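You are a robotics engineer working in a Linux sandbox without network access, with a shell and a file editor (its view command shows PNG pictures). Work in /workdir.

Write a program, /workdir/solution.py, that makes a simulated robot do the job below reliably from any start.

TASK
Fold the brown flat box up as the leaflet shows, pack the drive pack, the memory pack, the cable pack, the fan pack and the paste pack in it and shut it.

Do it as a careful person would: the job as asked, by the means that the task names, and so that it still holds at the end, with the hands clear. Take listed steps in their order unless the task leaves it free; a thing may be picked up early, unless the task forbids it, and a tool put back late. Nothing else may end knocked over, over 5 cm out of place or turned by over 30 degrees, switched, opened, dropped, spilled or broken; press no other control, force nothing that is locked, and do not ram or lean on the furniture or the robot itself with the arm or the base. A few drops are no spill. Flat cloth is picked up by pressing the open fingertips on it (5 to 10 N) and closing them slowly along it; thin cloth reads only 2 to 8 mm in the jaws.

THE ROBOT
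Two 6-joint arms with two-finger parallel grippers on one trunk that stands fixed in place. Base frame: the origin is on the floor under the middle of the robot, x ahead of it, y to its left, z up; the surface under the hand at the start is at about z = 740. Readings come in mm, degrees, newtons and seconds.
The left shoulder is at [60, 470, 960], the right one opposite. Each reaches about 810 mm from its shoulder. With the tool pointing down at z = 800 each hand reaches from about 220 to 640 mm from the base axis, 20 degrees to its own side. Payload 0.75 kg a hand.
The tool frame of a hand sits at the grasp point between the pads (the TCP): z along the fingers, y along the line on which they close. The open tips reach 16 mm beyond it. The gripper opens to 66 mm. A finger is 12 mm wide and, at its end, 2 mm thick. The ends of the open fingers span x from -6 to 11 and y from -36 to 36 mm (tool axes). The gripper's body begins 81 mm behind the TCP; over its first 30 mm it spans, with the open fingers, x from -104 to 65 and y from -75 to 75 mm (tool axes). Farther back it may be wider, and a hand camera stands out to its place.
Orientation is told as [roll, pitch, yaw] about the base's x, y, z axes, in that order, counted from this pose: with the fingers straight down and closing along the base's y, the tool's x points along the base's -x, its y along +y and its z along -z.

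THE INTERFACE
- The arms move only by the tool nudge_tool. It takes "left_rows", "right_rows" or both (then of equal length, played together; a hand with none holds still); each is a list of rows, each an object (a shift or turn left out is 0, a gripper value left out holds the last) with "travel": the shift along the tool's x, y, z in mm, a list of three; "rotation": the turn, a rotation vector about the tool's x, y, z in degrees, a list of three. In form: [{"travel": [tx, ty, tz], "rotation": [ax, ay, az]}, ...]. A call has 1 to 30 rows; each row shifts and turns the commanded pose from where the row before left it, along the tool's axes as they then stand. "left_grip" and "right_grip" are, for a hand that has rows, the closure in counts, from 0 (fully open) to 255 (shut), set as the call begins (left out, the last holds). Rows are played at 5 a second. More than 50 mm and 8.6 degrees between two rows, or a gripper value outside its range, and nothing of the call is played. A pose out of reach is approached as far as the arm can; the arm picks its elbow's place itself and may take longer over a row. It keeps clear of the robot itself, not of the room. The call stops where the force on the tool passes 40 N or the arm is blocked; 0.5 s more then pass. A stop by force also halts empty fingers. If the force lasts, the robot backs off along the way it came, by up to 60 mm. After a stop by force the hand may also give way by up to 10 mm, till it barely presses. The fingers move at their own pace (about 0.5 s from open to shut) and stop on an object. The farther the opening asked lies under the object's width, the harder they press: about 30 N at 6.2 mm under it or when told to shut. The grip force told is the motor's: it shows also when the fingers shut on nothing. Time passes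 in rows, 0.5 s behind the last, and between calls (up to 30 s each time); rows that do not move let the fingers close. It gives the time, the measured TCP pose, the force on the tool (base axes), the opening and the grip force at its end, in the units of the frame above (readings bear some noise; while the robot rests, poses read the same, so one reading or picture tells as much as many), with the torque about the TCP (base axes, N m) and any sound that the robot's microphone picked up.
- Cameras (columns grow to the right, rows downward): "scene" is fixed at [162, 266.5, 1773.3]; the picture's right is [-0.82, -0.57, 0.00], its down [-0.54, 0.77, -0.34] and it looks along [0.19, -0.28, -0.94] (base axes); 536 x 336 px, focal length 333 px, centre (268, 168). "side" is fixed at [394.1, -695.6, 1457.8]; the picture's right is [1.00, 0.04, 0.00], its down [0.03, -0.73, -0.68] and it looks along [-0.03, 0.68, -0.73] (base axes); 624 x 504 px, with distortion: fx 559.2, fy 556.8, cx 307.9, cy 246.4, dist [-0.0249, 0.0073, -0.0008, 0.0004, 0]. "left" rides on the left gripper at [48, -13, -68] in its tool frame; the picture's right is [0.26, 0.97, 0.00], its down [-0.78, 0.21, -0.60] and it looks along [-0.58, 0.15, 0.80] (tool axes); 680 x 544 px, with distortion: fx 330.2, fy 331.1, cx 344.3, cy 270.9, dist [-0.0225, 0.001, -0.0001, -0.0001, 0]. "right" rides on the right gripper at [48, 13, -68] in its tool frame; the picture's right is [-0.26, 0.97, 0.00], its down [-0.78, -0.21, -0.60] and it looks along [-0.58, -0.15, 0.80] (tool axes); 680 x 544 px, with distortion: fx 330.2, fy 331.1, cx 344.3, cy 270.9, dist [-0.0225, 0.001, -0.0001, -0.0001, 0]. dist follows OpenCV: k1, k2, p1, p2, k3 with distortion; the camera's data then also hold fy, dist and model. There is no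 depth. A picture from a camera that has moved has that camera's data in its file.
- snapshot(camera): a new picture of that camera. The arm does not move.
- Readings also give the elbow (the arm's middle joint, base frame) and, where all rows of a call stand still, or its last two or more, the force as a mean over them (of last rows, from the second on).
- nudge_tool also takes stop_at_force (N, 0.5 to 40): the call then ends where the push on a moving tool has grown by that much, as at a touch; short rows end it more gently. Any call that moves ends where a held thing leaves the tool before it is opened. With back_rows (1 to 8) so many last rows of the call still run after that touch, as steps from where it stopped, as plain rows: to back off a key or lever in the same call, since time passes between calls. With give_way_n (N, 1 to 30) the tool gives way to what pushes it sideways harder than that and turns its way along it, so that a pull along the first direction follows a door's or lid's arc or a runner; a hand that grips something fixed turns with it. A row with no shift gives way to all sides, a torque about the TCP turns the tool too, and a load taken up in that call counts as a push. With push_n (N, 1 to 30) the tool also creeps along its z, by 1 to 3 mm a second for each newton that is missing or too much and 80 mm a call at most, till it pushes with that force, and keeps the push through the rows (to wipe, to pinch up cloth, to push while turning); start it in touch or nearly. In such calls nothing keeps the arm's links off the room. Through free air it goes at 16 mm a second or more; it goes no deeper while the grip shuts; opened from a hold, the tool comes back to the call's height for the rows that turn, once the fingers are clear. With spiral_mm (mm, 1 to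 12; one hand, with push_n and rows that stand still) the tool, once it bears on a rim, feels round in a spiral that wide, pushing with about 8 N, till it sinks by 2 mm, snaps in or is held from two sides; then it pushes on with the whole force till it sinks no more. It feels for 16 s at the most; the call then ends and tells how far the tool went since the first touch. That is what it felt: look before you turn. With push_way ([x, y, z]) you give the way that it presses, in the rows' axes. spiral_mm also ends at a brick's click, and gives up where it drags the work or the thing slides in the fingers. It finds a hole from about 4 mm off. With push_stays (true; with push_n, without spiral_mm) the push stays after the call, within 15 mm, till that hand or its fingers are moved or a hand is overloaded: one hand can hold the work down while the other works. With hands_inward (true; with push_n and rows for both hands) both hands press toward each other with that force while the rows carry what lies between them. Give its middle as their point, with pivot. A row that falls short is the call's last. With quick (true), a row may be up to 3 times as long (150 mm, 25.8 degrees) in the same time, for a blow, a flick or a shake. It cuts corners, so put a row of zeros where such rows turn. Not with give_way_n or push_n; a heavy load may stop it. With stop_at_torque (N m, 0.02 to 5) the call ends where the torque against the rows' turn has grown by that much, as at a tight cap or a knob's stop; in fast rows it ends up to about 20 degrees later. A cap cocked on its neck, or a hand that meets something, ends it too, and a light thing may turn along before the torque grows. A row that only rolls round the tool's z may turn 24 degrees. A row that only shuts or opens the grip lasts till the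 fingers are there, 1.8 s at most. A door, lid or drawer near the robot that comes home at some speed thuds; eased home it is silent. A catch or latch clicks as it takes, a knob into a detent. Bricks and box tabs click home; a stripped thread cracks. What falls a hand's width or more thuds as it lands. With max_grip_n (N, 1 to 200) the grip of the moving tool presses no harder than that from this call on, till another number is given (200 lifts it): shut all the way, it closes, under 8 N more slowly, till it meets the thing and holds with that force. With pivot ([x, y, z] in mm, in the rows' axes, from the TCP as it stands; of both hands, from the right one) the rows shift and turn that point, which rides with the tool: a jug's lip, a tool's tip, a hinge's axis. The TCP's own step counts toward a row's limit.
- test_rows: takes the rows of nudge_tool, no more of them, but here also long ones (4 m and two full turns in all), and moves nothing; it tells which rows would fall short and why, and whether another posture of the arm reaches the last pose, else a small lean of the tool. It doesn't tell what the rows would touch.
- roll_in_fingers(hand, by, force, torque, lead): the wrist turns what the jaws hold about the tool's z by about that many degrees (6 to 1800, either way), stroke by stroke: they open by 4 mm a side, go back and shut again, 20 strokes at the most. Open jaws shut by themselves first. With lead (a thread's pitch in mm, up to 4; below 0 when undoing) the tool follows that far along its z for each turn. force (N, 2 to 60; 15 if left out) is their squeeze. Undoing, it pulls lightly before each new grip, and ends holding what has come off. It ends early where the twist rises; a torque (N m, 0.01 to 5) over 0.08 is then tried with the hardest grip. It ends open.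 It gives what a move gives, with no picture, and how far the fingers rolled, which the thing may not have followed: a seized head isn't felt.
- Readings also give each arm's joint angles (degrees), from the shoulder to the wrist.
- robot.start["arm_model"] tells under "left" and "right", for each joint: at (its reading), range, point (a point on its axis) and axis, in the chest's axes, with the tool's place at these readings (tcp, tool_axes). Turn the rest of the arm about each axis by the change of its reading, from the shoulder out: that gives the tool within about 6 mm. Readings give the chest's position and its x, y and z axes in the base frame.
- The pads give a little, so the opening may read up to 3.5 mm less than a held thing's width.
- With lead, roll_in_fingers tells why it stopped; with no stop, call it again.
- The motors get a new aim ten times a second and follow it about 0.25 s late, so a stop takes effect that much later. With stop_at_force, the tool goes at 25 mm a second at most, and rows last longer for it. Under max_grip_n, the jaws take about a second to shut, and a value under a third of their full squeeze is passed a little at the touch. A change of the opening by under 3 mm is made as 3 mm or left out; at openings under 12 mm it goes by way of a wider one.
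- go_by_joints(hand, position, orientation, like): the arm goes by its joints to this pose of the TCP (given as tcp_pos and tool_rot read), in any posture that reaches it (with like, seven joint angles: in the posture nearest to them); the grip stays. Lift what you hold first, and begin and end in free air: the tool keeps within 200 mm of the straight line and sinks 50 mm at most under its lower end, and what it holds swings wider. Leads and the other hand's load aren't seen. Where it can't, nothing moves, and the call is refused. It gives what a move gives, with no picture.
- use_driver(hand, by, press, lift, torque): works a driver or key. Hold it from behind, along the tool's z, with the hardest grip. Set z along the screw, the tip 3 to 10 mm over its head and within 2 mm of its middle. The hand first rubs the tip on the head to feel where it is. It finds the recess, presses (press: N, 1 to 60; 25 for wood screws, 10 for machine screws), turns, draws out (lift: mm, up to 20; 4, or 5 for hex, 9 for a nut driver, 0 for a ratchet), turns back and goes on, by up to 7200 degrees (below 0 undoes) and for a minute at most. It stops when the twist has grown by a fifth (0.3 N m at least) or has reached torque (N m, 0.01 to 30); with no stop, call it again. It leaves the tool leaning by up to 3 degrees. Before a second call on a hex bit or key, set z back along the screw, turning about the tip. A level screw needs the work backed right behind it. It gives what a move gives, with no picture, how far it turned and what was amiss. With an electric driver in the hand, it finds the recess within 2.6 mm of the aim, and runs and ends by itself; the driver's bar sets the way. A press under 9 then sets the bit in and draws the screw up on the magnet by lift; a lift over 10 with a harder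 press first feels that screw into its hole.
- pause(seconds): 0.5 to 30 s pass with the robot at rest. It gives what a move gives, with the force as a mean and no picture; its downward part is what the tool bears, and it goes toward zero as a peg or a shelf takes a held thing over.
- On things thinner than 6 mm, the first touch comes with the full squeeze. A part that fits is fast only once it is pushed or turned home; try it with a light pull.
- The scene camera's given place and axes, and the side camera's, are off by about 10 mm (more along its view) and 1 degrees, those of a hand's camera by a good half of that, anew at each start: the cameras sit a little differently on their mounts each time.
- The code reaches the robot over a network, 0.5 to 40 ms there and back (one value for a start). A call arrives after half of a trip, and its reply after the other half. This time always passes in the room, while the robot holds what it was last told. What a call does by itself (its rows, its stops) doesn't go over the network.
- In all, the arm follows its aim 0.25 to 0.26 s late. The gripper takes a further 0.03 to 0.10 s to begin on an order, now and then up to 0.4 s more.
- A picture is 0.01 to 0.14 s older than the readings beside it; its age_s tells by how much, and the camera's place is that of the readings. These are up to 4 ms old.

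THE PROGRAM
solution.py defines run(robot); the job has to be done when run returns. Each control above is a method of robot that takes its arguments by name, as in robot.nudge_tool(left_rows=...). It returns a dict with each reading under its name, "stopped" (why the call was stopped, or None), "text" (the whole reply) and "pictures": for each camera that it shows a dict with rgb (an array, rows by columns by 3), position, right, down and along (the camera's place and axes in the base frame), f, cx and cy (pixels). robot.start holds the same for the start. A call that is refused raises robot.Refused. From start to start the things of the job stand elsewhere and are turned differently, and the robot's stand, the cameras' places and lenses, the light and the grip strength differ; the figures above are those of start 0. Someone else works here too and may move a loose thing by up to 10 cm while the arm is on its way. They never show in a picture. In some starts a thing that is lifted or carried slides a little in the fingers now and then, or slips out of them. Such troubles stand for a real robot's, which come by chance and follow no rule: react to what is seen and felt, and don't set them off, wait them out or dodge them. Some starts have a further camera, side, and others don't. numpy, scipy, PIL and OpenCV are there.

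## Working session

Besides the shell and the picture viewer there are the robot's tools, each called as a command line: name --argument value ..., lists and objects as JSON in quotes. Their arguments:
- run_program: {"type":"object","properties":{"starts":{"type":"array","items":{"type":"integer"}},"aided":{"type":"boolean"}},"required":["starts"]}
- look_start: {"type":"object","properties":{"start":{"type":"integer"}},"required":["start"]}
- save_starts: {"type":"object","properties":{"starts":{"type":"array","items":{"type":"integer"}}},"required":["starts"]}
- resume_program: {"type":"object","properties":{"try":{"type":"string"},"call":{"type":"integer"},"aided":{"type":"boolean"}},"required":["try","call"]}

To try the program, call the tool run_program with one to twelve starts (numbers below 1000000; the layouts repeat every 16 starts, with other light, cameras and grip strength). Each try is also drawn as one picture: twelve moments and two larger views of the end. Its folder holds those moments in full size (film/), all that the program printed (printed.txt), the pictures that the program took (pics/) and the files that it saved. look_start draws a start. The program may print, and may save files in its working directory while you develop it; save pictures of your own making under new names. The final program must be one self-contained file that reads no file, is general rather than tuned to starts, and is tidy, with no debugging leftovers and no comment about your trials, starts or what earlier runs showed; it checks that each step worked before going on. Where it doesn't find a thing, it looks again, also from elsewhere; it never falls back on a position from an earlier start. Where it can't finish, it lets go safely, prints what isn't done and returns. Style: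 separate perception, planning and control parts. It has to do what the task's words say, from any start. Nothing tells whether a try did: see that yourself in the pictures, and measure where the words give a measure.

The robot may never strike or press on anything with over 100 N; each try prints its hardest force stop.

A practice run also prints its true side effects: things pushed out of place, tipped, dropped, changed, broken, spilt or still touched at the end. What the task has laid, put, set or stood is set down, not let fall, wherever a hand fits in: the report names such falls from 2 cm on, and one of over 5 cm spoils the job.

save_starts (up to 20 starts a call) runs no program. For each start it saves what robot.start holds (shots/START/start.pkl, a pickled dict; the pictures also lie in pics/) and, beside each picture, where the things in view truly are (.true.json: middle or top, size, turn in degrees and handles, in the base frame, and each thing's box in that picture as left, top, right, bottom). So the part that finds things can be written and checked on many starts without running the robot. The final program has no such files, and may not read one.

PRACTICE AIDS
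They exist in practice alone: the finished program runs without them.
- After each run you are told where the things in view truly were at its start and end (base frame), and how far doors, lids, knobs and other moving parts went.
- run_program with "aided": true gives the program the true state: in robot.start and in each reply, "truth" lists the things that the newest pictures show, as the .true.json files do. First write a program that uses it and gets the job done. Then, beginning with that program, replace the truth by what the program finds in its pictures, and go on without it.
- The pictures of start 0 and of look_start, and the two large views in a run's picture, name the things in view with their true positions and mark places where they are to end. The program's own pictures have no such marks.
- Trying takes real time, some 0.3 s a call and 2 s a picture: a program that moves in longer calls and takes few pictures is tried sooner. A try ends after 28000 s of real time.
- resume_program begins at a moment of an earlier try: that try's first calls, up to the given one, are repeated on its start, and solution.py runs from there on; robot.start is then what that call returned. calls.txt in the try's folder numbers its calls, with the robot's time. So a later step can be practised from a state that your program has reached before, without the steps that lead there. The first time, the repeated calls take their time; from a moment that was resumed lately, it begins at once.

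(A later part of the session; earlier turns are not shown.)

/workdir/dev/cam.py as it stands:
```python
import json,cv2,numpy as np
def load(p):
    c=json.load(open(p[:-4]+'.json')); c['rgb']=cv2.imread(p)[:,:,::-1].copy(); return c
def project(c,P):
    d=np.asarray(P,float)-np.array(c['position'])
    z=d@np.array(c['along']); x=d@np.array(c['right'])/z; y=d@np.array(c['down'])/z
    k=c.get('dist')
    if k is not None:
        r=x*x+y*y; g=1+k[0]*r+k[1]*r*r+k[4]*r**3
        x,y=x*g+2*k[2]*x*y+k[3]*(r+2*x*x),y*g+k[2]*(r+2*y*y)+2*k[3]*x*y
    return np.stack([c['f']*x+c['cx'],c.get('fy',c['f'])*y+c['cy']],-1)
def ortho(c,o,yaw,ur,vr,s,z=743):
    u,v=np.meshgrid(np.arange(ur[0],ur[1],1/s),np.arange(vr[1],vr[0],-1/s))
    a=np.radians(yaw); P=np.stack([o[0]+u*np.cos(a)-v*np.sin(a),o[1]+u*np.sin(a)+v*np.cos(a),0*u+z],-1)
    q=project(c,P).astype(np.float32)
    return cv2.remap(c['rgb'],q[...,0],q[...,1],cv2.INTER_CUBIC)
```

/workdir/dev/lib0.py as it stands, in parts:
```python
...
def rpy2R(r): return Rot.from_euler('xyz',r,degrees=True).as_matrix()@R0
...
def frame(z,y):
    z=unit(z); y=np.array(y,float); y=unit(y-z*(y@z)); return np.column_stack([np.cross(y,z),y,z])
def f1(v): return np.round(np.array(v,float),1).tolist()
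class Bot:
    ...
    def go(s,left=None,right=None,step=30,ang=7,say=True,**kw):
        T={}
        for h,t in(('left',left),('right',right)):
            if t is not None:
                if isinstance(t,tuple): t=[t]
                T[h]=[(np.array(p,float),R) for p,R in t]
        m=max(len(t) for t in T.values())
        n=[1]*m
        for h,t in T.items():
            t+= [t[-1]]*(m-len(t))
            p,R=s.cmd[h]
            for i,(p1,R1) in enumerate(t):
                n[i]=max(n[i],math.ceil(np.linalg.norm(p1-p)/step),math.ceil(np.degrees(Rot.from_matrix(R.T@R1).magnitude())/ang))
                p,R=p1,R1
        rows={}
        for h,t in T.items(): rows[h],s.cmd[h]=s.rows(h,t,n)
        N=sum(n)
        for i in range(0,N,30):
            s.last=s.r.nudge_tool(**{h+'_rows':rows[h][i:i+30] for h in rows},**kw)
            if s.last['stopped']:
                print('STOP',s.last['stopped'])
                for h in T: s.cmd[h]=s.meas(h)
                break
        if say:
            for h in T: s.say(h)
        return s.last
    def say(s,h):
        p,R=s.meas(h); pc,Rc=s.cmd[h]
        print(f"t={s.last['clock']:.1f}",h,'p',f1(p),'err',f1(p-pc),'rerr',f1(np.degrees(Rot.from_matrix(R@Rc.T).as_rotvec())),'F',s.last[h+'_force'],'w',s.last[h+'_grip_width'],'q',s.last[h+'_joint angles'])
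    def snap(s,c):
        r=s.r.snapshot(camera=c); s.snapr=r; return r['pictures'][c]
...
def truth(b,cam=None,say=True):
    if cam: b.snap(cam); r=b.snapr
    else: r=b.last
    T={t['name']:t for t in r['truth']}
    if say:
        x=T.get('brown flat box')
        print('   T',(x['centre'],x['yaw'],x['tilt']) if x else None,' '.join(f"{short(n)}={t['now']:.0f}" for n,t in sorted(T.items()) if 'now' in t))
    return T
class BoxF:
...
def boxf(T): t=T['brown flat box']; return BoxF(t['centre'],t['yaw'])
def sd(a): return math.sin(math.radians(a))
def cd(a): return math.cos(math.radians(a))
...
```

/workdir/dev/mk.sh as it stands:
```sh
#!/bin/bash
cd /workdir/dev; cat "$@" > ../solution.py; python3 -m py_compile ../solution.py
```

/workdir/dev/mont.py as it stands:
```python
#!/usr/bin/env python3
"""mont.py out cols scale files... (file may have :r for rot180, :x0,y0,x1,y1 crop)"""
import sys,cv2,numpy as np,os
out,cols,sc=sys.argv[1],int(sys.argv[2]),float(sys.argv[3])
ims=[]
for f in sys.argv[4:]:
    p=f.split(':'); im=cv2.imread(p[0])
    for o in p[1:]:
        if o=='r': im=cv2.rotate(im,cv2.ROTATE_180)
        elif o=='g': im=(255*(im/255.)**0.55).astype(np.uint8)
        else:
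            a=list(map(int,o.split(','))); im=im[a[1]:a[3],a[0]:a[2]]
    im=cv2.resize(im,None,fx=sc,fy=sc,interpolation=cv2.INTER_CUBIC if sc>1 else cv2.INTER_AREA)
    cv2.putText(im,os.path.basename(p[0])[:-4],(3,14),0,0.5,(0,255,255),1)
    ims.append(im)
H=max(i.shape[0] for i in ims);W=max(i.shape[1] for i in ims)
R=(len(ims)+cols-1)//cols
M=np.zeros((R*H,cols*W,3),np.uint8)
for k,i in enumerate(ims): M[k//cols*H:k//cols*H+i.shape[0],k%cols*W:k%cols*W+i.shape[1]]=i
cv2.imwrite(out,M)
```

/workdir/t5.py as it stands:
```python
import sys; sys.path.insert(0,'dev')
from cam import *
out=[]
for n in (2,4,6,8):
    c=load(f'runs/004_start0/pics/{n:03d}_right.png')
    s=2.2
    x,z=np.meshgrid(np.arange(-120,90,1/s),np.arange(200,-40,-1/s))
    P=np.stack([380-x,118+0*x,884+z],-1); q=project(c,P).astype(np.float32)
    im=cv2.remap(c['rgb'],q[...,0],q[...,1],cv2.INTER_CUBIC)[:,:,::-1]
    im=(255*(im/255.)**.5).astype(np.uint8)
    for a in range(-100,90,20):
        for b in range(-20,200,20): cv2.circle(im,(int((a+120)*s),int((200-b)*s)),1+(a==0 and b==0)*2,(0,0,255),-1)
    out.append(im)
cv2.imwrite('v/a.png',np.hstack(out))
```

View /workdir/v/a.png

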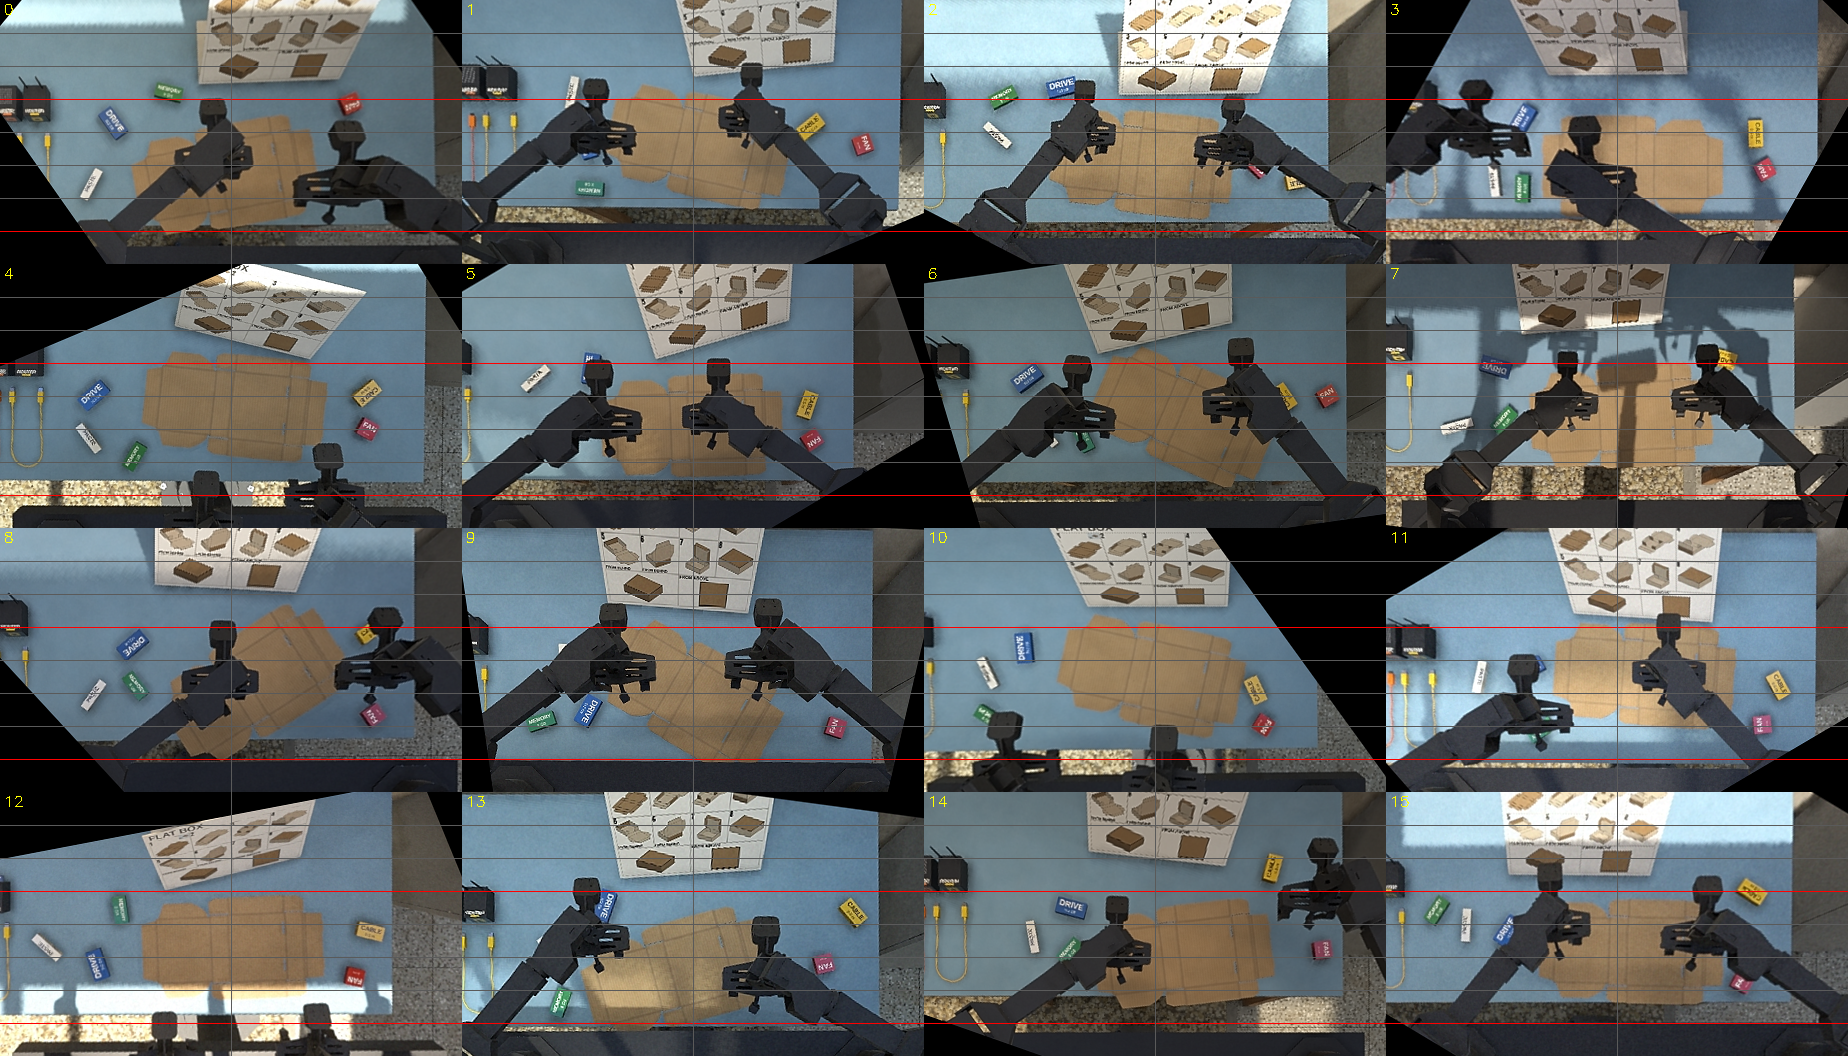

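```bash
cd /workdir; rm v/a.png; sed -i "s/for n in (2,4,6,8):/import glob\nfor n in sorted(glob.glob('runs\/004_start0\/pics\/*_right.png'))[1:5]:/; s/c=load(f'runs.*/c=load(n)/" t5.py; python3 t5.py && echo ok
```

```text
ok
```

View /workdir/v/a.png

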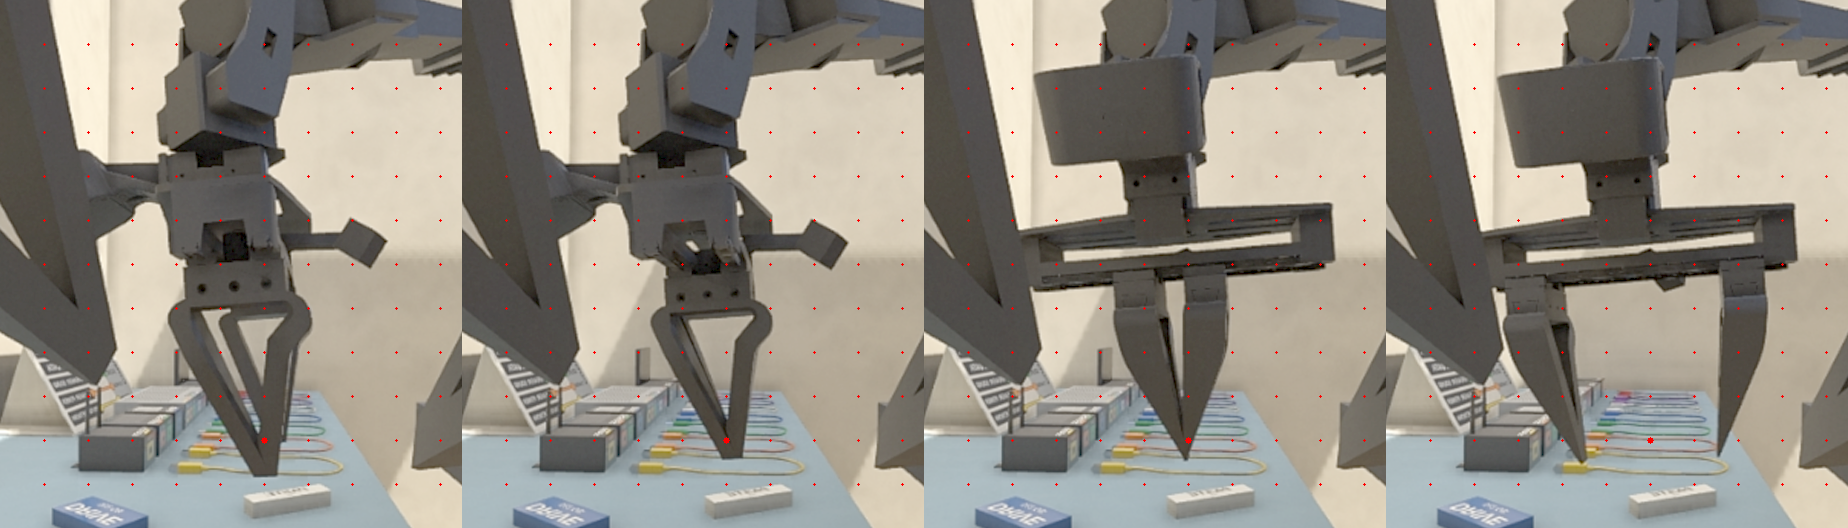

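```bash
cd /workdir/dev && python3 - <<'E'
s=open('lib0.py').read()
s=s.replace('''print(f"t={s.last['clock']:.1f}",h,'p',f1(p),'err',f1(p-pc),'rerr',f1(np.degrees(Rot.from_matrix(R@Rc.T).as_rotvec())),'F',s.last[h+'_force'],'w',s.last[h+'_grip_width'],'q',s.last[h+'_joint angles'])''',
'''print(h[0],np.round(p).astype(int),'e',np.round(p-pc).astype(int),'F',np.round(s.last[h+'_force']).astype(int),'w',round(s.last[h+'_grip_width']),s.last.get('sound',''))''')
s=s.replace('''" for n,t in sorted(T.items()) if 'now' in t))''','''" for n,t in sorted(T.items()) if 'now' in t and abs(t['now'])>.5))''')
s+='''
import builtins
_LOG=open('log.txt','w')
def print(*a): builtins.print(*a,file=_LOG,flush=True)
'''
open('lib0.py','w').write(s)
E
cat > e4.py <<'E'
def run(robot):
    b=Bot(robot); B=boxf(truth(b))
    zl=[0.1,-0.45,-1]
    def S(u,h,t=15,v=-50): return B([u,v,h],[-sd(t),0.5,-cd(t)],[1,0,0],(0,33,16))
    b.go(left=B([20,120,80],zl,[-1,0,0]),right=S(168,100),left_grip=255)
    b.go(left=B([20,120,15],zl,[-1,0,0]),right=S(168,25))
    b.go(left=B([20,120,-10],zl,[-1,0,0]),step=5)
    truth(b,'scene')
    for z in (10,4,0,-3,-6): b.go(right=S(168,z),step=5)
    b.snap('right')
    for u in (160,155,150,145): b.go(right=S(u,-3),step=3); truth(b)
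    b.snap('right')
    for u,h in ((145,3),(145,8),(143,14),(140,20)): b.go(right=S(u,h),step=3); truth(b)
    truth(b,'right'); b.snap('side')
E
./mk.sh lib0.py e4.py
```

```text
(no output)
```

run_program --starts '[0]' --aided true

```text
start 0: the program ran to its end; ended at 18 s after 21 calls; force stops 0; side effects: none; picture: runs/005_start0/film.png
truly, at the start (base frame, mm): brown flat box middle [399.0, -46.0, 741.0], turned 10.0 degrees; drive pack middle [545.0, 363.0, 748.0], turned 126.0 degrees; brown flat box inside top [399.0, -44.0, 743.0], turned 10.0 degrees; memory pack middle [636.0, 197.0, 748.0], turned 166.0 degrees; cable pack middle [371.0, -332.0, 749.0], turned -174.0 degrees; fan pack middle [598.0, -342.0, 749.0], turned 22.0 degrees; paste pack middle [362.0, 427.0, 749.0], turned -118.0 degrees; brown flat box lid middle [362.0, 172.0, 741.0], turned to 0.0 degrees (shut 90.0, open 0.0); brown flat box back wall middle [380.0, 66.0, 741.0], turned to -0.0 degrees (shut 90.0, open 0.0); brown flat box left lid wing middle [245.0, 156.0, 741.0], turned to 0.0 degrees (shut 90.0, open 0.0); brown flat box left back ear middle [254.0, 44.0, 741.0], turned to 0.0 degrees (shut 90.0, open 0.0); brown flat box lid flap middle [344.0, 274.0, 741.0], turned to 0.0 degrees (shut 90.0, open 0.0); brown flat box right lid wing middle [477.0, 195.0, 741.0], turned to 0.0 degrees (shut 90.0, open 0.0); brown flat box left side middle [273.0, -67.0, 741.0], turned to 0.0 degrees (shut 90.0, open 0.0); brown flat box right back ear middle [506.0, 87.0, 741.0], turned to 0.0 degrees (shut 90.0, open 0.0); brown flat box left front ear middle [292.0, -178.0, 741.0], turned to -0.0 degrees (shut 90.0, open 0.0)
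truly, at the end (base frame, mm): brown flat box middle [399.0, -46.0, 741.0], turned 10.0 degrees; drive pack middle [545.0, 363.0, 748.0], turned 126.0 degrees; brown flat box inside top [399.0, -44.0, 743.0], turned 10.0 degrees; memory pack middle [636.0, 197.0, 748.0], turned 166.0 degrees; cable pack middle [371.0, -332.0, 749.0], turned -174.0 degrees; fan pack middle [598.0, -342.0, 749.0], turned 22.0 degrees; paste pack middle [362.0, 427.0, 749.0], turned -118.0 degrees; brown flat box back wall middle [380.0, 66.0, 741.0], turned to -0.0 degrees (shut 90.0, open 0.0); brown flat box lid middle [362.0, 172.0, 741.0], turned to 0.0 degrees (shut 90.0, open 0.0); brown flat box right front ear middle [544.0, -135.0, 741.0], turned to -0.0 degrees (shut 90.0, open 0.0); brown flat box front wall middle [418.0, -158.0, 741.0], turned to -0.0 degrees (shut 90.0, open 0.0); brown flat box right side middle [525.0, -24.0, 741.0], turned to 0.0 degrees (shut 90.0, open 0.0); brown flat box right back ear middle [506.0, 87.0, 741.0], turned to 0.0 degrees (shut 90.0, open 0.0); brown flat box wall top middle [423.0, -187.0, 741.0], turned to -0.0 degrees (shut 90.0, open 0.0); brown flat box right lid wing middle [477.0, 195.0, 741.0], turned to 0.0 degrees (shut 90.0, open 0.0); brown flat box inner wall middle [428.0, -216.0, 741.0], turned to -0.0 degrees (shut 90.0, open 0.0)
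truly, parts that move: brown flat box lid turns from 90 (shut) to 0 (open) degrees: 0 at the start, 0 to 0 on the way, 0 at the end; brown flat box back wall turns from 90 (shut) to 0 (open) degrees: -0 at the start, -0 to -0 on the way, -0 at the end; brown flat box left lid wing turns from 90 (shut) to 0 (open) degrees: 0 at the start, 0 to 0 on the way, 0 at the end; brown flat box left back ear turns from 90 (shut) to 0 (open) degrees: 0 at the start, 0 to 0 on the way, 0 at the end; brown flat box lid flap turns from 90 (shut) to 0 (open) degrees: 0 at the start, 0 to 0 on the way, 0 at the end; brown flat box right lid wing turns from 90 (shut) to 0 (open) degrees: 0 at the start, 0 to 0 on the way, 0 at the end; brown flat box left side turns from 90 (shut) to 0 (open) degrees: 0 at the start, 0 to 0 on the way, 0 at the end; brown flat box right back ear turns from 90 (shut) to 0 (open) degrees: 0 at the start, 0 to 0 on the way, 0 at the end
```

```bash
cd /workdir/runs/005_start0; ls . ; cat log.txt || cat */log.txt; ../../dev/mont.py /workdir/v/a.png 4 0.7 $(ls pics/*_right.png | tail -3) $(ls pics/*_side.png | tail -1)
```

```text
calls.txt
film
film.png
log.txt
pics
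printed.txt
solution.py
   T ([399.0, -46.0, 741.0], 10.0, 0) 
l [387  86 864] e [-8  4 29] F [ 1 -2  4] w 0 
r [493 -82 902] e [-54   0  41] F [3 2 2] w 66 
l [390  88 799] e [-6  7 29] F [ 1 -1  3] w 0 
r [500 -80 832] e [-47   2  46] F [0 0 3] w 66 
l [390  90 773] e [-5  8 28] F [0 1 4] w 0 
   T ([399.0, -46.0, 741.0], 10.0, 0) 
r [500 -80 814] e [-47   1  43] F [-8 -5  2] w 66 
r [500 -80 808] e [-47   1  43] F [-10  -7   3] w 66 
r [502 -80 805] e [-46   1  44] F [-5 -4  2] w 66 
r [501 -81 801] e [-46   1  43] F [-10  -6   3] w 66 
r [501 -81 798] e [-46   1  43] F [-9 -6  3] w 66 
r [493 -87 783] e [-46  -4  25] F [18 13 -5] w 66 
   T ([399.0, -46.0, 741.0], 10.0, 0) 
r [489 -90 782] e [-46  -6  25] F [18 12 -4] w 66 
   T ([399.0, -46.0, 741.0], 10.0, 0) 
r [485 -92 782] e [-44  -8  24] F [17 11 -4] w 66 
   T ([399.0, -46.0, 741.0], 10.0, 0) 
r [481 -95 782] e [-43  -9  24] F [17 11 -4] w 66 
   T ([399.0, -46.0, 741.0], 10.0, 0) 
r [481 -95 787] e [-44  -9  23] F [14  9 -4] w 66 
   T ([399.0, -46.0, 741.0], 10.0, 0) 
r [480 -94 791] e [-44  -9  23] F [11  7 -5] w 66 
   T ([399.0, -46.0, 741.0], 10.0, 0) 
r [478 -95 798] e [-45  -9  24] F [16 10 -5] w 66 
   T ([399.0, -46.0, 741.0], 10.0, 0) 
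r [476 -97 804] e [-44 -10  24] F [16 10 -4] w 66 
   T ([399.0, -46.0, 741.0], 10.0, 0) 
   T ([399.0, -46.0, 741.0], 10.0, 0) 
```

```bash
cd /workdir/dev && cat > kin.py <<'E'
SGN={'left':-1.,'right':1.}
SHO={'left':np.array([60.,470,960]),'right':np.array([60.,-470,960])}
LU,LF,LT,AU=305.94,300.,199.7,11.31
def ik(h,p,R,near=None):
    """joints (6) or None"""
    w=p-R[:,2]*LT-SHO[h]; r=math.hypot(w[0],w[1]); d=math.hypot(r,w[2])
    if d>=LU+LF-0.5: return None
    hd=math.atan2(w[1],w[0]); el=math.degrees(math.atan2(r,w[2]))
    a=math.degrees(math.acos((LU*LU+d*d-LF*LF)/(2*LU*d))); c=math.degrees(math.acos((LF*LF+d*d-LU*LU)/(2*LF*d)))
    q2=el-a-AU; q4=el+c-q2
    F=Rot.from_euler('ZY',[hd,math.radians(q2+q4)]).as_matrix()   # z along forearm
    M=F.T@R@np.diag([-1.,-1,1]) if False else F.T@R
    q6=math.degrees(math.acos(np.clip(M[2,2],-1,1))); q5=math.degrees(math.atan2(M[1,2],M[0,2])); q7=math.degrees(math.atan2(M[2,1],-M[2,0]))
    s=SGN[h]; wrap=lambda x:(x+180)%360-180
    sols=[np.array([s*math.degrees(hd),q2,q4,s*q5,q6,s*q7]),np.array([s*math.degrees(hd),q2,q4,s*wrap(q5+180),-q6,s*wrap(q7+180)])]
    if near is None: return sols[0]
    return min(sols,key=lambda q:np.abs(q-near)[3:].sum())
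E
python3 - <<'E'
exec(open('lib0.py').read().split('import builtins')[0]); exec(open('kin.py').read())
print(ik('left',np.array([329.4, 126.8, 1008.2]),rpy2R([0.8,0.6,-0.2])),[51.9, 16.2, 0.0, 78.4, 0.0, 86.5, 51.7])
print(ik('right',np.array([477.8, -151.6, 961.1]),rpy2R([8.4,-8.3,-0.3])),[36.6, 26.7, 0.0, 71.7, 1.9, 69.9, 35.8])
print(ik('left',np.array([397.6, 49.9, 821.5]),frame([0,-1,-0.6],[1,0,0])),[36.5, 38.0, 0.0, 103.2, 95.7, 43.5, -133.1])
B=BoxF([399,-46],10)
print(ik('right',*B([168,-50,100],[-sd(15),0.5,-cd(15)],[1,0,0],(0,33,16))),ik('right',*B([168,-50,0],[-sd(15),0.5,-cd(15)],[1,0,0],(0,33,16))))
print(ik('left',*B([20,120,80],[0.1,-0.45,-1],[-1,0,0])))
E
```

```text
[ 5.18809190e+01  1.60773701e+01  7.84689841e+01 -2.53773017e-02
  8.64533137e+01  5.16785209e+01] [51.9, 16.2, 0.0, 78.4, 0.0, 86.5, 51.7]
[36.63644944 26.66788094 71.87565932  1.88957026 69.81093662 35.85456108] [36.6, 26.7, 0.0, 71.7, 1.9, 69.9, 35.8]
[  36.39543419   38.14280481  103.31317449   96.39453688   43.99156099
 -133.76767376] [36.5, 38.0, 0.0, 103.2, 95.7, 43.5, -133.1]
None None
[ 45.71647961  28.17121107  98.75743225  17.4919112   31.07915793
 133.5650477 ]
```

```bash
cd /workdir/dev && python3 - <<'E'
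s=open('lib0.py').read()
s=s.replace('''            if s.last['stopped']:''','''            ex=[l for l in s.last['text'].split('\\n') if not l.startswith(('clock','left_','right_','chest','left joints','right joints'))]
            if ex: print('  !!',ex)
            if s.last['stopped']:''')
s=s.replace('''        m=max(len(t) for t in T.values())''','''        for h,t in T.items():
            for p,R in t:
                q=ik(h,p,R)
                if q is None or q[1]>70: print('UNREACH',h,f1(p))
        m=max(len(t) for t in T.values())''')
open('lib0.py','w').write(s)
E
cat > e4.py <<'E'
def run(robot):
    b=Bot(robot); B=boxf(truth(b))
    zl=[0.1,-0.45,-1]
    def S(u,h,t=15,v=-20): return B([u,v,h],[-sd(t),0.2,-cd(t)],[1,0,0],(0,33,16))
    b.go(left=B([20,120,80],zl,[1,0,0]),right=S(168,100),left_grip=255)
    b.go(left=B([20,120,15],zl,[1,0,0]),right=S(168,25))
    b.go(left=B([20,120,-10],zl,[1,0,0]),step=5)
    truth(b,'scene')
    for z in (10,4,0,-3,-6): b.go(right=S(168,z),step=5)
    b.snap('right')
    for u in (160,155,150,145): b.go(right=S(u,-3),step=3); truth(b)
    b.snap('right')
    for u,h in ((145,3),(145,8),(143,14),(140,20)): b.go(right=S(u,h),step=3); truth(b)
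    truth(b,'right'); b.snap('side')
E
./mk.sh lib0.py kin.py e4.py
cat > last.sh <<'E'
#!/bin/bash
ls -d /workdir/runs/* | tail -${1:-1} | head -1
E
chmod +x last.sh
```

```text
(no output)
```

run_program --starts '[9]' --aided true

```text
start 9: the program ran to its end; ended at 19 s after 21 calls; force stops 0; side effects: flat box back is still touched; flat box right side is still touched; picture: runs/006_start9/film.png
truly, at the start (base frame, mm): brown flat box middle [352.0, -67.0, 741.0], turned -30.0 degrees; drive pack middle [336.0, 301.0, 748.0], turned 61.0 degrees; brown flat box inside top [353.0, -65.0, 743.0], turned -30.0 degrees; memory pack middle [304.0, 440.0, 748.0], turned -161.0 degrees; cable pack middle [449.0, -309.0, 749.0], turned -64.0 degrees; fan pack middle [292.0, -436.0, 749.0], turned -108.0 degrees; paste pack middle [483.0, 374.0, 749.0], turned 91.0 degrees; brown flat box left back ear middle [296.0, 95.0, 741.0], turned to 0.0 degrees (shut 90.0, open 0.0); brown flat box left lid wing middle [361.0, 187.0, 741.0], turned to 0.0 degrees (shut 90.0, open 0.0); brown flat box front wall middle [295.0, -165.0, 741.0], turned to -0.0 degrees (shut 90.0, open 0.0); brown flat box wall top middle [281.0, -191.0, 741.0], turned to -0.0 degrees (shut 90.0, open 0.0); brown flat box inner wall middle [266.0, -216.0, 741.0], turned to -0.0 degrees (shut 90.0, open 0.0); brown flat box back wall middle [408.0, 32.0, 741.0], turned to -0.0 degrees (shut 90.0, open 0.0); brown flat box lid middle [462.0, 125.0, 741.0], turned to 0.0 degrees (shut 90.0, open 0.0); brown flat box right front ear middle [407.0, -228.0, 741.0], turned to -0.0 degrees (shut 90.0, open 0.0); brown flat box left side middle [240.0, -3.0, 741.0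], turned to 0.0 degrees (shut 90.0, open 0.0)
truly, at the end (base frame, mm): brown flat box middle [351.0, -69.0, 746.0], turned -31.0 degrees; drive pack middle [336.0, 301.0, 748.0], turned 61.0 degrees; brown flat box inside top [352.0, -68.0, 748.0], turned -31.0 degrees; memory pack middle [304.0, 440.0, 748.0], turned -161.0 degrees; cable pack middle [449.0, -309.0, 749.0], turned -64.0 degrees; fan pack middle [292.0, -436.0, 749.0], turned -108.0 degrees; paste pack middle [483.0, 374.0, 749.0], turned 91.0 degrees; brown flat box back wall middle [410.0, 27.0, 741.0], turned to 3.3 degrees (shut 90.0, open 0.0); brown flat box right side middle [460.0, -136.0, 748.0], turned to 3.9 degrees (shut 90.0, open 0.0); brown flat box right front ear middle [402.0, -232.0, 755.0], turned to 0.0 degrees (shut 90.0, open 0.0); brown flat box lid middle [466.0, 120.0, 741.0], turned to 0.0 degrees (shut 90.0, open 0.0); brown flat box right back ear middle [518.0, -40.0, 743.0], turned to 2.9 degrees (shut 90.0, open 0.0); brown flat box right lid wing middle [568.0, 61.0, 742.0], turned to 0.0 degrees (shut 90.0, open 0.0); brown flat box left back ear middle [300.0, 93.0, 742.0], turned to 3.1 degrees (shut 90.0, open 0.0); brown flat box front wall middle [292.0, -166.0, 753.0], turned to -0.0 degrees (shut 90.0, open 0.0); brown flat box left lid wing middle [367.0, 184.0, 742.0], turned to 0.0 degrees (shut 90.0, open 0.0)
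truly, parts that move: brown flat box left back ear turns from 90 (shut) to 0 (open) degrees: 0 at the start, 0 to 3.1 on the way, 3.1 at the end; brown flat box left lid wing turns from 90 (shut) to 0 (open) degrees: 0 at the start, 0 to 0 on the way, 0 at the end; brown flat box front wall turns from 90 (shut) to 0 (open) degrees: -0 at the start, -0 to -0 on the way, -0 at the end; brown flat box wall top turns from 90 (shut) to 0 (open) degrees: -0 at the start, -0 to -0 on the way, -0 at the end; brown flat box inner wall turns from 90 (shut) to 0 (open) degrees: -0 at the start, -0 to -0 on the way, -0 at the end; brown flat box back wall turns from 90 (shut) to 0 (open) degrees: -0 at the start, -0 to 3.3 on the way, 3.3 at the end; brown flat box lid turns from 90 (shut) to 0 (open) degrees: 0 at the start, 0 to 0 on the way, 0 at the end; brown flat box right front ear turns from 90 (shut) to 0 (open) degrees: -0 at the start, -0 to -0 on the way, 0 at the end
```

```bash
cd $(/workdir/dev/last.sh); cat log.txt; ../../dev/mont.py /workdir/v/a.png 4 0.7 $(ls pics/*_right.png | tail -3) $(ls pics/*_side.png | tail -1)
```

```text
   T ([352.0, -67.0, 741.0], -30.0, 0) 
l [430  34 836] e [-1  0  1] F [-8  6  1] w 0 
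r [ 461 -157  869] e [0 1 5] F [0 0 3] w 66 
l [432  32 775] e [ 1 -1  5] F [1 0 3] w 0 
r [ 463 -156  794] e [2 2 6] F [1 0 4] w 66 
l [434  30 758] e [ 2 -3 14] F [-7  7 14] w 0 
   T ([354.0, -70.0, 741.0], -30.0, 0) 
r [ 463 -157  779] e [2 2 6] F [1 1 3] w 66 
r [ 463 -156  773] e [2 2 5] F [1 1 3] w 66 
r [ 463 -157  769] e [2 2 6] F [0 0 4] w 66 
r [ 463 -157  767] e [2 2 6] F [1 0 3] w 66 
r [ 463 -157  763] e [2 2 6] F [-1 -1  5] w 66 
r [ 463 -157  763] e [ 9 -2  2] F [10  5  4] w 66 
   T ([354.0, -70.0, 741.0], -30.0, 0) 
r [ 461 -157  762] e [11 -5  2] F [12  4  2] w 66 
   T ([354.0, -70.0, 741.0], -30.0, 0) 
r [ 459 -157  763] e [14 -7  2] F [12  2  1] w 66 
   T ([354.0, -70.0, 741.0], -30.0, 0) 
r [ 456 -156  762] e [15 -9  2] F [11  3  2] w 66 
   T ([354.0, -70.0, 741.0], -30.0, 0) 
r [ 452 -155  763] e [11 -8 -4] F [12  2 -3] w 66 
   T ([354.0, -70.0, 741.0], -30.0, 0) 
r [ 449 -156  763] e [ 8 -9 -8] F [12  4 -6] w 66 
   T ([352.0, -70.0, 741.0], -31.0, 0) 
r [ 448 -157  767] e [  8 -11 -10] F [11  3 -6] w 66 
   T ([352.0, -70.0, 743.0], -31.0, 1) bwall=1 Lbear=1 Rbear=1 Rside=2
r [ 446 -157  773] e [ 10 -12 -10] F [12  3 -6] w 66 
   T ([351.0, -69.0, 746.0], -31.0, 3) bwall=3 Lbear=3 Rbear=3 Rside=4
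   T ([351.0, -69.0, 746.0], -31.0, 3) bwall=3 Lbear=3 Rbear=3 Rside=4
```

View /workdir/v/a.png

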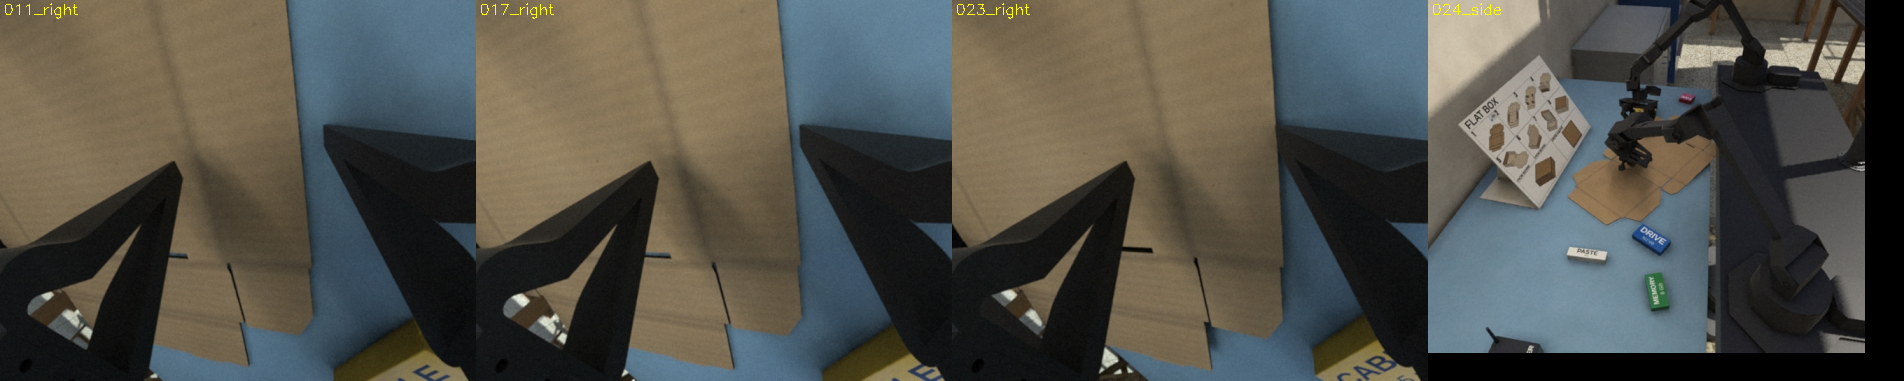

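```bash
cd /workdir/dev && cat > e5.py <<'E'
def run(robot):
    b=Bot(robot); B=boxf(truth(b))
    zl=[0.25,-0.7,-1]
    def S(u,h,t=15,v=-30): return B([u,v,h],[-sd(t),0.25,-cd(t)],[1,0,0],(0,33,16))
    b.go(left=B([20,65,80],zl,[1,0,0]),right=S(162,100),left_grip=255)
    b.go(left=B([20,65,15],zl,[1,0,0]),right=S(162,15))
    b.go(left=B([20,65,-10],zl,[1,0,0]),right=S(162,-5),step=5)
    B=boxf(truth(b,'scene'))
    b.go(right=S(140,-3),step=3); truth(b)
    for u,h in ((138,8),(136,18)): b.go(right=S(u,h),step=3); truth(b)
    truth(b,'right')
    th0=25
    for th in (45,70,90,110,130,150):
        b.go(right=[S(101.5+38*cd(a),38*sd(a)) for a in np.arange(th0,th+1,5)],step=5); truth(b)
        th0=max(th-45,15)
        b.go(right=[S(101.5+42*cd(a),42*sd(a)) for a in np.arange(th,th0-1,-5)]+[S(101.5+42*cd(th0)+15,42*sd(th0))],step=5); truth(b)
        b.last=robot.pause(seconds=3); truth(b)
    truth(b,'right'); b.snap('side')
E
./mk.sh lib0.py kin.py e5.py
```

```text
(no output)
```

run_program --starts '[9]' --aided true

```text
start 9: the program ran to its end; ended at 71 s after 28 calls; force stops 0; side effects: flat box is still touched; picture: runs/007_start9/film.png
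truly, at the start (base frame, mm): brown flat box middle [352.0, -67.0, 741.0], turned -30.0 degrees; drive pack middle [336.0, 301.0, 748.0], turned 61.0 degrees; brown flat box inside top [353.0, -65.0, 743.0], turned -30.0 degrees; memory pack middle [304.0, 440.0, 748.0], turned -161.0 degrees; cable pack middle [449.0, -309.0, 749.0], turned -64.0 degrees; fan pack middle [292.0, -436.0, 749.0], turned -108.0 degrees; paste pack middle [483.0, 374.0, 749.0], turned 91.0 degrees; brown flat box left back ear middle [296.0, 95.0, 741.0], turned to 0.0 degrees (shut 90.0, open 0.0); brown flat box left lid wing middle [361.0, 187.0, 741.0], turned to 0.0 degrees (shut 90.0, open 0.0); brown flat box front wall middle [295.0, -165.0, 741.0], turned to -0.0 degrees (shut 90.0, open 0.0); brown flat box wall top middle [281.0, -191.0, 741.0], turned to -0.0 degrees (shut 90.0, open 0.0); brown flat box inner wall middle [266.0, -216.0, 741.0], turned to -0.0 degrees (shut 90.0, open 0.0); brown flat box back wall middle [408.0, 32.0, 741.0], turned to -0.0 degrees (shut 90.0, open 0.0); brown flat box lid middle [462.0, 125.0, 741.0], turned to 0.0 degrees (shut 90.0, open 0.0); brown flat box right front ear middle [407.0, -228.0, 741.0], turned to -0.0 degrees (shut 90.0, open 0.0); brown flat box left side middle [240.0, -3.0, 741.0], turned to 0.0 degrees (shut 90.0, open 0.0)
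truly, at the end (base frame, mm): brown flat box middle [352.0, -73.0, 741.0], turned -32.0 degrees; drive pack middle [336.0, 301.0, 748.0], turned 61.0 degrees; brown flat box inside top [353.0, -71.0, 743.0], turned -32.0 degrees; memory pack middle [304.0, 440.0, 748.0], turned -161.0 degrees; cable pack middle [449.0, -309.0, 749.0], turned -64.0 degrees; fan pack middle [292.0, -436.0, 749.0], turned -108.0 degrees; paste pack middle [483.0, 374.0, 749.0], turned 91.0 degrees; brown flat box back wall middle [412.0, 23.0, 741.0], turned to 0.0 degrees (shut 90.0, open 0.0); brown flat box right side middle [460.0, -141.0, 742.0], turned to 0.8 degrees (shut 90.0, open 0.0); brown flat box right front ear middle [401.0, -236.0, 742.0], turned to 0.0 degrees (shut 90.0, open 0.0); brown flat box right back ear middle [520.0, -45.0, 742.0], turned to 0.0 degrees (shut 90.0, open 0.0); brown flat box front wall middle [292.0, -169.0, 742.0], turned to -0.0 degrees (shut 90.0, open 0.0); brown flat box wall top middle [276.0, -194.0, 741.0], turned to 0.0 degrees (shut 90.0, open 0.0); brown flat box lid middle [469.0, 115.0, 741.0], turned to -0.0 degrees (shut 90.0, open 0.0); brown flat box left back ear middle [303.0, 91.0, 742.0], turned to 0.0 degrees (shut 90.0, open 0.0); brown flat box left side middle [243.0, -5.0, 742.0], turned to 0.0 degrees (shut 90.0, open 0.0)
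truly, parts that move: brown flat box left back ear turns from 90 (shut) to 0 (open) degrees: 0 at the start, 0 to 0 on the way, 0 at the end; brown flat box left lid wing turns from 90 (shut) to 0 (open) degrees: 0 at the start, 0 to 0 on the way, 0 at the end; brown flat box front wall turns from 90 (shut) to 0 (open) degrees: -0 at the start, -0 to -0 on the way, -0 at the end; brown flat box wall top turns from 90 (shut) to 0 (open) degrees: -0 at the start, -0 to -0 on the way, 0 at the end; brown flat box inner wall turns from 90 (shut) to 0 (open) degrees: -0 at the start, -0 to -0 on the way, -0 at the end; brown flat box back wall turns from 90 (shut) to 0 (open) degrees: -0 at the start, -0 to -0 on the way, 0 at the end; brown flat box lid turns from 90 (shut) to 0 (open) degrees: 0 at the start, 0 to 0 on the way, -0 at the end; brown flat box right front ear turns from 90 (shut) to 0 (open) degrees: -0 at the start, -0 to -0 on the way, 0 at the end
```

```bash
cd $(/workdir/dev/last.sh); cat log.txt; ../../dev/mont.py /workdir/v/a.png 4 0.7 $(ls pics/*_right.png | tail -2) $(ls pics/*_side.png | tail -1)
```

```text
   T ([352.0, -67.0, 741.0], -30.0, 0) 
l [403 -11 834] e [-1  0  1] F [-7  6  1] w 0 
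r [ 451 -163  869] e [0 2 6] F [1 0 3] w 66 
l [402 -11 770] e [-1  0  2] F [-4  5  3] w 0 
r [ 452 -162  784] e [2 3 6] F [1 0 4] w 66 
l [406 -16 757] e [ 2 -5 14] F [-6  6 13] w 0 
r [ 452 -162  764] e [1 3 6] F [1 0 4] w 66 
   T ([355.0, -72.0, 741.0], -30.0, 0) 
r [ 448 -164  762] e [14 -5  2] F [12  4  1] w 66 
   T ([355.0, -73.0, 741.0], -30.0, 0) 
r [ 442 -168  764] e [ 10 -10  -7] F [10  3 -7] w 66 
   T ([352.0, -73.0, 741.0], -31.0, 0) Rside=1
r [ 429 -156  773] e [-2  1 -8] F [ 8  4 -6] w 66 
   T ([351.0, -73.0, 741.0], -32.0, 0) Rside=1
   T ([351.0, -73.0, 741.0], -32.0, 0) Rside=1
r [ 424 -154  782] e [ 0  0 -8] F [ 8  4 -6] w 66 
   T ([351.0, -73.0, 741.0], -32.0, 0) Rside=1
r [ 447 -166  777] e [-2  2  3] F [-7 -3  2] w 66 
   T ([351.0, -73.0, 741.0], -32.0, 0) Rside=1
   T ([351.0, -73.0, 741.0], -32.0, 0) Rside=1
r [ 412 -147  792] e [ 0 -1 -7] F [ 8  5 -5] w 66 
   T ([351.0, -73.0, 741.0], -32.0, 0) Rside=1
r [ 445 -165  784] e [-1  2  3] F [-7 -3  2] w 66 
   T ([351.0, -73.0, 741.0], -32.0, 0) Rside=1
   T ([351.0, -73.0, 741.0], -32.0, 0) Rside=1
r [ 400 -142  794] e [-1 -2 -7] F [ 9  6 -5] w 66 
   T ([351.0, -73.0, 741.0], -32.0, 0) Rside=1
r [ 438 -161  796] e [-1  1  3] F [-7 -4  2] w 66 
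   T ([352.0, -73.0, 741.0], -32.0, 0) Rside=1
   T ([352.0, -73.0, 741.0], -32.0, 0) Rside=1
r [ 389 -135  792] e [ 0 -2 -7] F [ 8  6 -4] w 66 
   T ([352.0, -73.0, 741.0], -32.0, 0) Rside=1
r [ 428 -156  804] e [-1  1  3] F [-8 -4  2] w 66 
   T ([352.0, -73.0, 741.0], -32.0, 0) Rside=1
   T ([352.0, -73.0, 741.0], -32.0, 0) Rside=1
r [ 380 -129  788] e [ 1 -1 -5] F [ 6  4 -4] w 66 
   T ([352.0, -73.0, 741.0], -32.0, 0) Rside=1
r [ 415 -148  808] e [-2  2  3] F [-7 -4  2] w 66 
   T ([352.0, -73.0, 741.0], -32.0, 0) Rside=1
   T ([352.0, -73.0, 741.0], -32.0, 0) Rside=1
r [ 375 -122  787] e [3 2 5] F [2 1 3] w 66 
   T ([352.0, -73.0, 741.0], -32.0, 0) Rside=1
r [ 401 -142  801] e [-3  0 -3] F [-3 -2 -1] w 66 
   T ([352.0, -73.0, 741.0], -32.0, 0) Rside=1
   T ([352.0, -73.0, 741.0], -32.0, 0) Rside=1
   T ([352.0, -73.0, 741.0], -32.0, 0) Rside=1
```

```bash
cd /workdir/dev && cat > e5.py <<'E'
def run(robot):
    b=Bot(robot); B=boxf(truth(b))
    zl=[0.5,-0.5,-1]
    def S(u,h,t=15,v=0): return B([u,v,h],[-sd(t),0.25,-cd(t)],[1,0,0],(0,33,16))
    b.go(left=B([-10,10,80],zl,[1,1,0]),right=S(162,100),left_grip=255)
    b.go(left=B([-10,10,15],zl,[1,1,0]),right=S(162,15))
    b.go(left=B([-10,10,-13],zl,[1,1,0]),right=S(162,-5),step=5)
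    B=boxf(truth(b,'scene'))
    for u in (140,128):
        b.go(right=S(u,-3),step=3); truth(b)
    for u,h in ((128,5),(128,10),(128,15),(126,20),(124,25),(122,30)): b.go(right=S(u,h),step=3); T=truth(b)
    truth(b,'right')
    if T['brown flat box right side']['now']<5: return
    th0=45
    for th in (50,70,90,110,130,150):
        b.go(right=[S(101.5+38*cd(a),38*sd(a)) for a in np.arange(th0,th+1,5)],step=5); truth(b)
        th0=max(th-50,15)
        b.go(right=[S(101.5+42*cd(a),42*sd(a)) for a in np.arange(th,th0-1,-5)]+[S(101.5+42*cd(th0)+15,42*sd(th0))],step=5); truth(b)
        b.last=robot.pause(seconds=3); truth(b)
    truth(b,'right'); b.snap('side')
E
./mk.sh lib0.py kin.py e5.py
```

```text
(no output)
```

run_program --starts '[9]' --aided true

```text
start 9: the program ran to its end; ended at 16 s after 13 calls; force stops 0; side effects: flat box is still touched; picture: runs/008_start9/film.png
truly, at the start (base frame, mm): brown flat box middle [352.0, -67.0, 741.0], turned -30.0 degrees; drive pack middle [336.0, 301.0, 748.0], turned 61.0 degrees; brown flat box inside top [353.0, -65.0, 743.0], turned -30.0 degrees; memory pack middle [304.0, 440.0, 748.0], turned -161.0 degrees; cable pack middle [449.0, -309.0, 749.0], turned -64.0 degrees; fan pack middle [292.0, -436.0, 749.0], turned -108.0 degrees; paste pack middle [483.0, 374.0, 749.0], turned 91.0 degrees; brown flat box left back ear middle [296.0, 95.0, 741.0], turned to 0.0 degrees (shut 90.0, open 0.0); brown flat box left lid wing middle [361.0, 187.0, 741.0], turned to 0.0 degrees (shut 90.0, open 0.0); brown flat box front wall middle [295.0, -165.0, 741.0], turned to -0.0 degrees (shut 90.0, open 0.0); brown flat box wall top middle [281.0, -191.0, 741.0], turned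 to -0.0 degrees (shut 90.0, open 0.0); brown flat box inner wall middle [266.0, -216.0, 741.0], turned to -0.0 degrees (shut 90.0, open 0.0); brown flat box back wall middle [408.0, 32.0, 741.0], turned to -0.0 degrees (shut 90.0, open 0.0); brown flat box lid middle [462.0, 125.0, 741.0], turned to 0.0 degrees (shut 90.0, open 0.0); brown flat box right front ear middle [407.0, -228.0, 741.0], turned to -0.0 degrees (shut 90.0, open 0.0); brown flat box left side middle [240.0, -3.0, 741.0], turned to 0.0 degrees (shut 90.0, open 0.0)
truly, at the end (base frame, mm): brown flat box middle [351.0, -77.0, 741.0], turned -32.0 degrees; drive pack middle [336.0, 301.0, 748.0], turned 61.0 degrees; brown flat box inside top [352.0, -75.0, 743.0], turned -32.0 degrees; memory pack middle [304.0, 440.0, 748.0], turned -161.0 degrees; cable pack middle [449.0, -309.0, 749.0], turned -64.0 degrees; fan pack middle [292.0, -436.0, 749.0], turned -108.0 degrees; paste pack middle [483.0, 374.0, 749.0], turned 91.0 degrees; brown flat box right side middle [461.0, -144.0, 742.0], turned to 0.0 degrees (shut 90.0, open 0.0); brown flat box back wall middle [411.0, 20.0, 741.0], turned to 0.0 degrees (shut 90.0, open 0.0); brown flat box left side middle [242.0, -10.0, 742.0], turned to 0.0 degrees (shut 90.0, open 0.0); brown flat box right back ear middle [519.0, -48.0, 742.0], turned to 0.0 degrees (shut 90.0, open 0.0); brown flat box right front ear middle [402.0, -239.0, 742.0], turned to 0.0 degrees (shut 90.0, open 0.0); brown flat box front wall middle [292.0, -173.0, 742.0], turned to 0.0 degrees (shut 90.0, open 0.0); brown flat box left back ear middle [301.0, 86.0, 742.0], turned to 0.0 degrees (shut 90.0, open 0.0); brown flat box wall top middle [277.0, -199.0, 742.0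], turned to -0.0 degrees (shut 90.0, open 0.0); brown flat box left front ear middle [183.0, -106.0, 742.0], turned to 0.0 degrees (shut 90.0, open 0.0)
truly, parts that move: brown flat box left back ear turns from 90 (shut) to 0 (open) degrees: 0 at the start, 0 to 0 on the way, 0 at the end; brown flat box left lid wing turns from 90 (shut) to 0 (open) degrees: 0 at the start, 0 to 0 on the way, 0 at the end; brown flat box front wall turns from 90 (shut) to 0 (open) degrees: -0 at the start, -0 to -0 on the way, 0 at the end; brown flat box wall top turns from 90 (shut) to 0 (open) degrees: -0 at the start, -0 to -0 on the way, -0 at the end; brown flat box inner wall turns from 90 (shut) to 0 (open) degrees: -0 at the start, -0 to -0 on the way, -0 at the end; brown flat box back wall turns from 90 (shut) to 0 (open) degrees: -0 at the start, -0 to -0 on the way, 0 at the end; brown flat box lid turns from 90 (shut) to 0 (open) degrees: 0 at the start, 0 to 0 on the way, 0 at the end; brown flat box right front ear turns from 90 (shut) to 0 (open) degrees: -0 at the start, -0 to -0 on the way, 0 at the end
```

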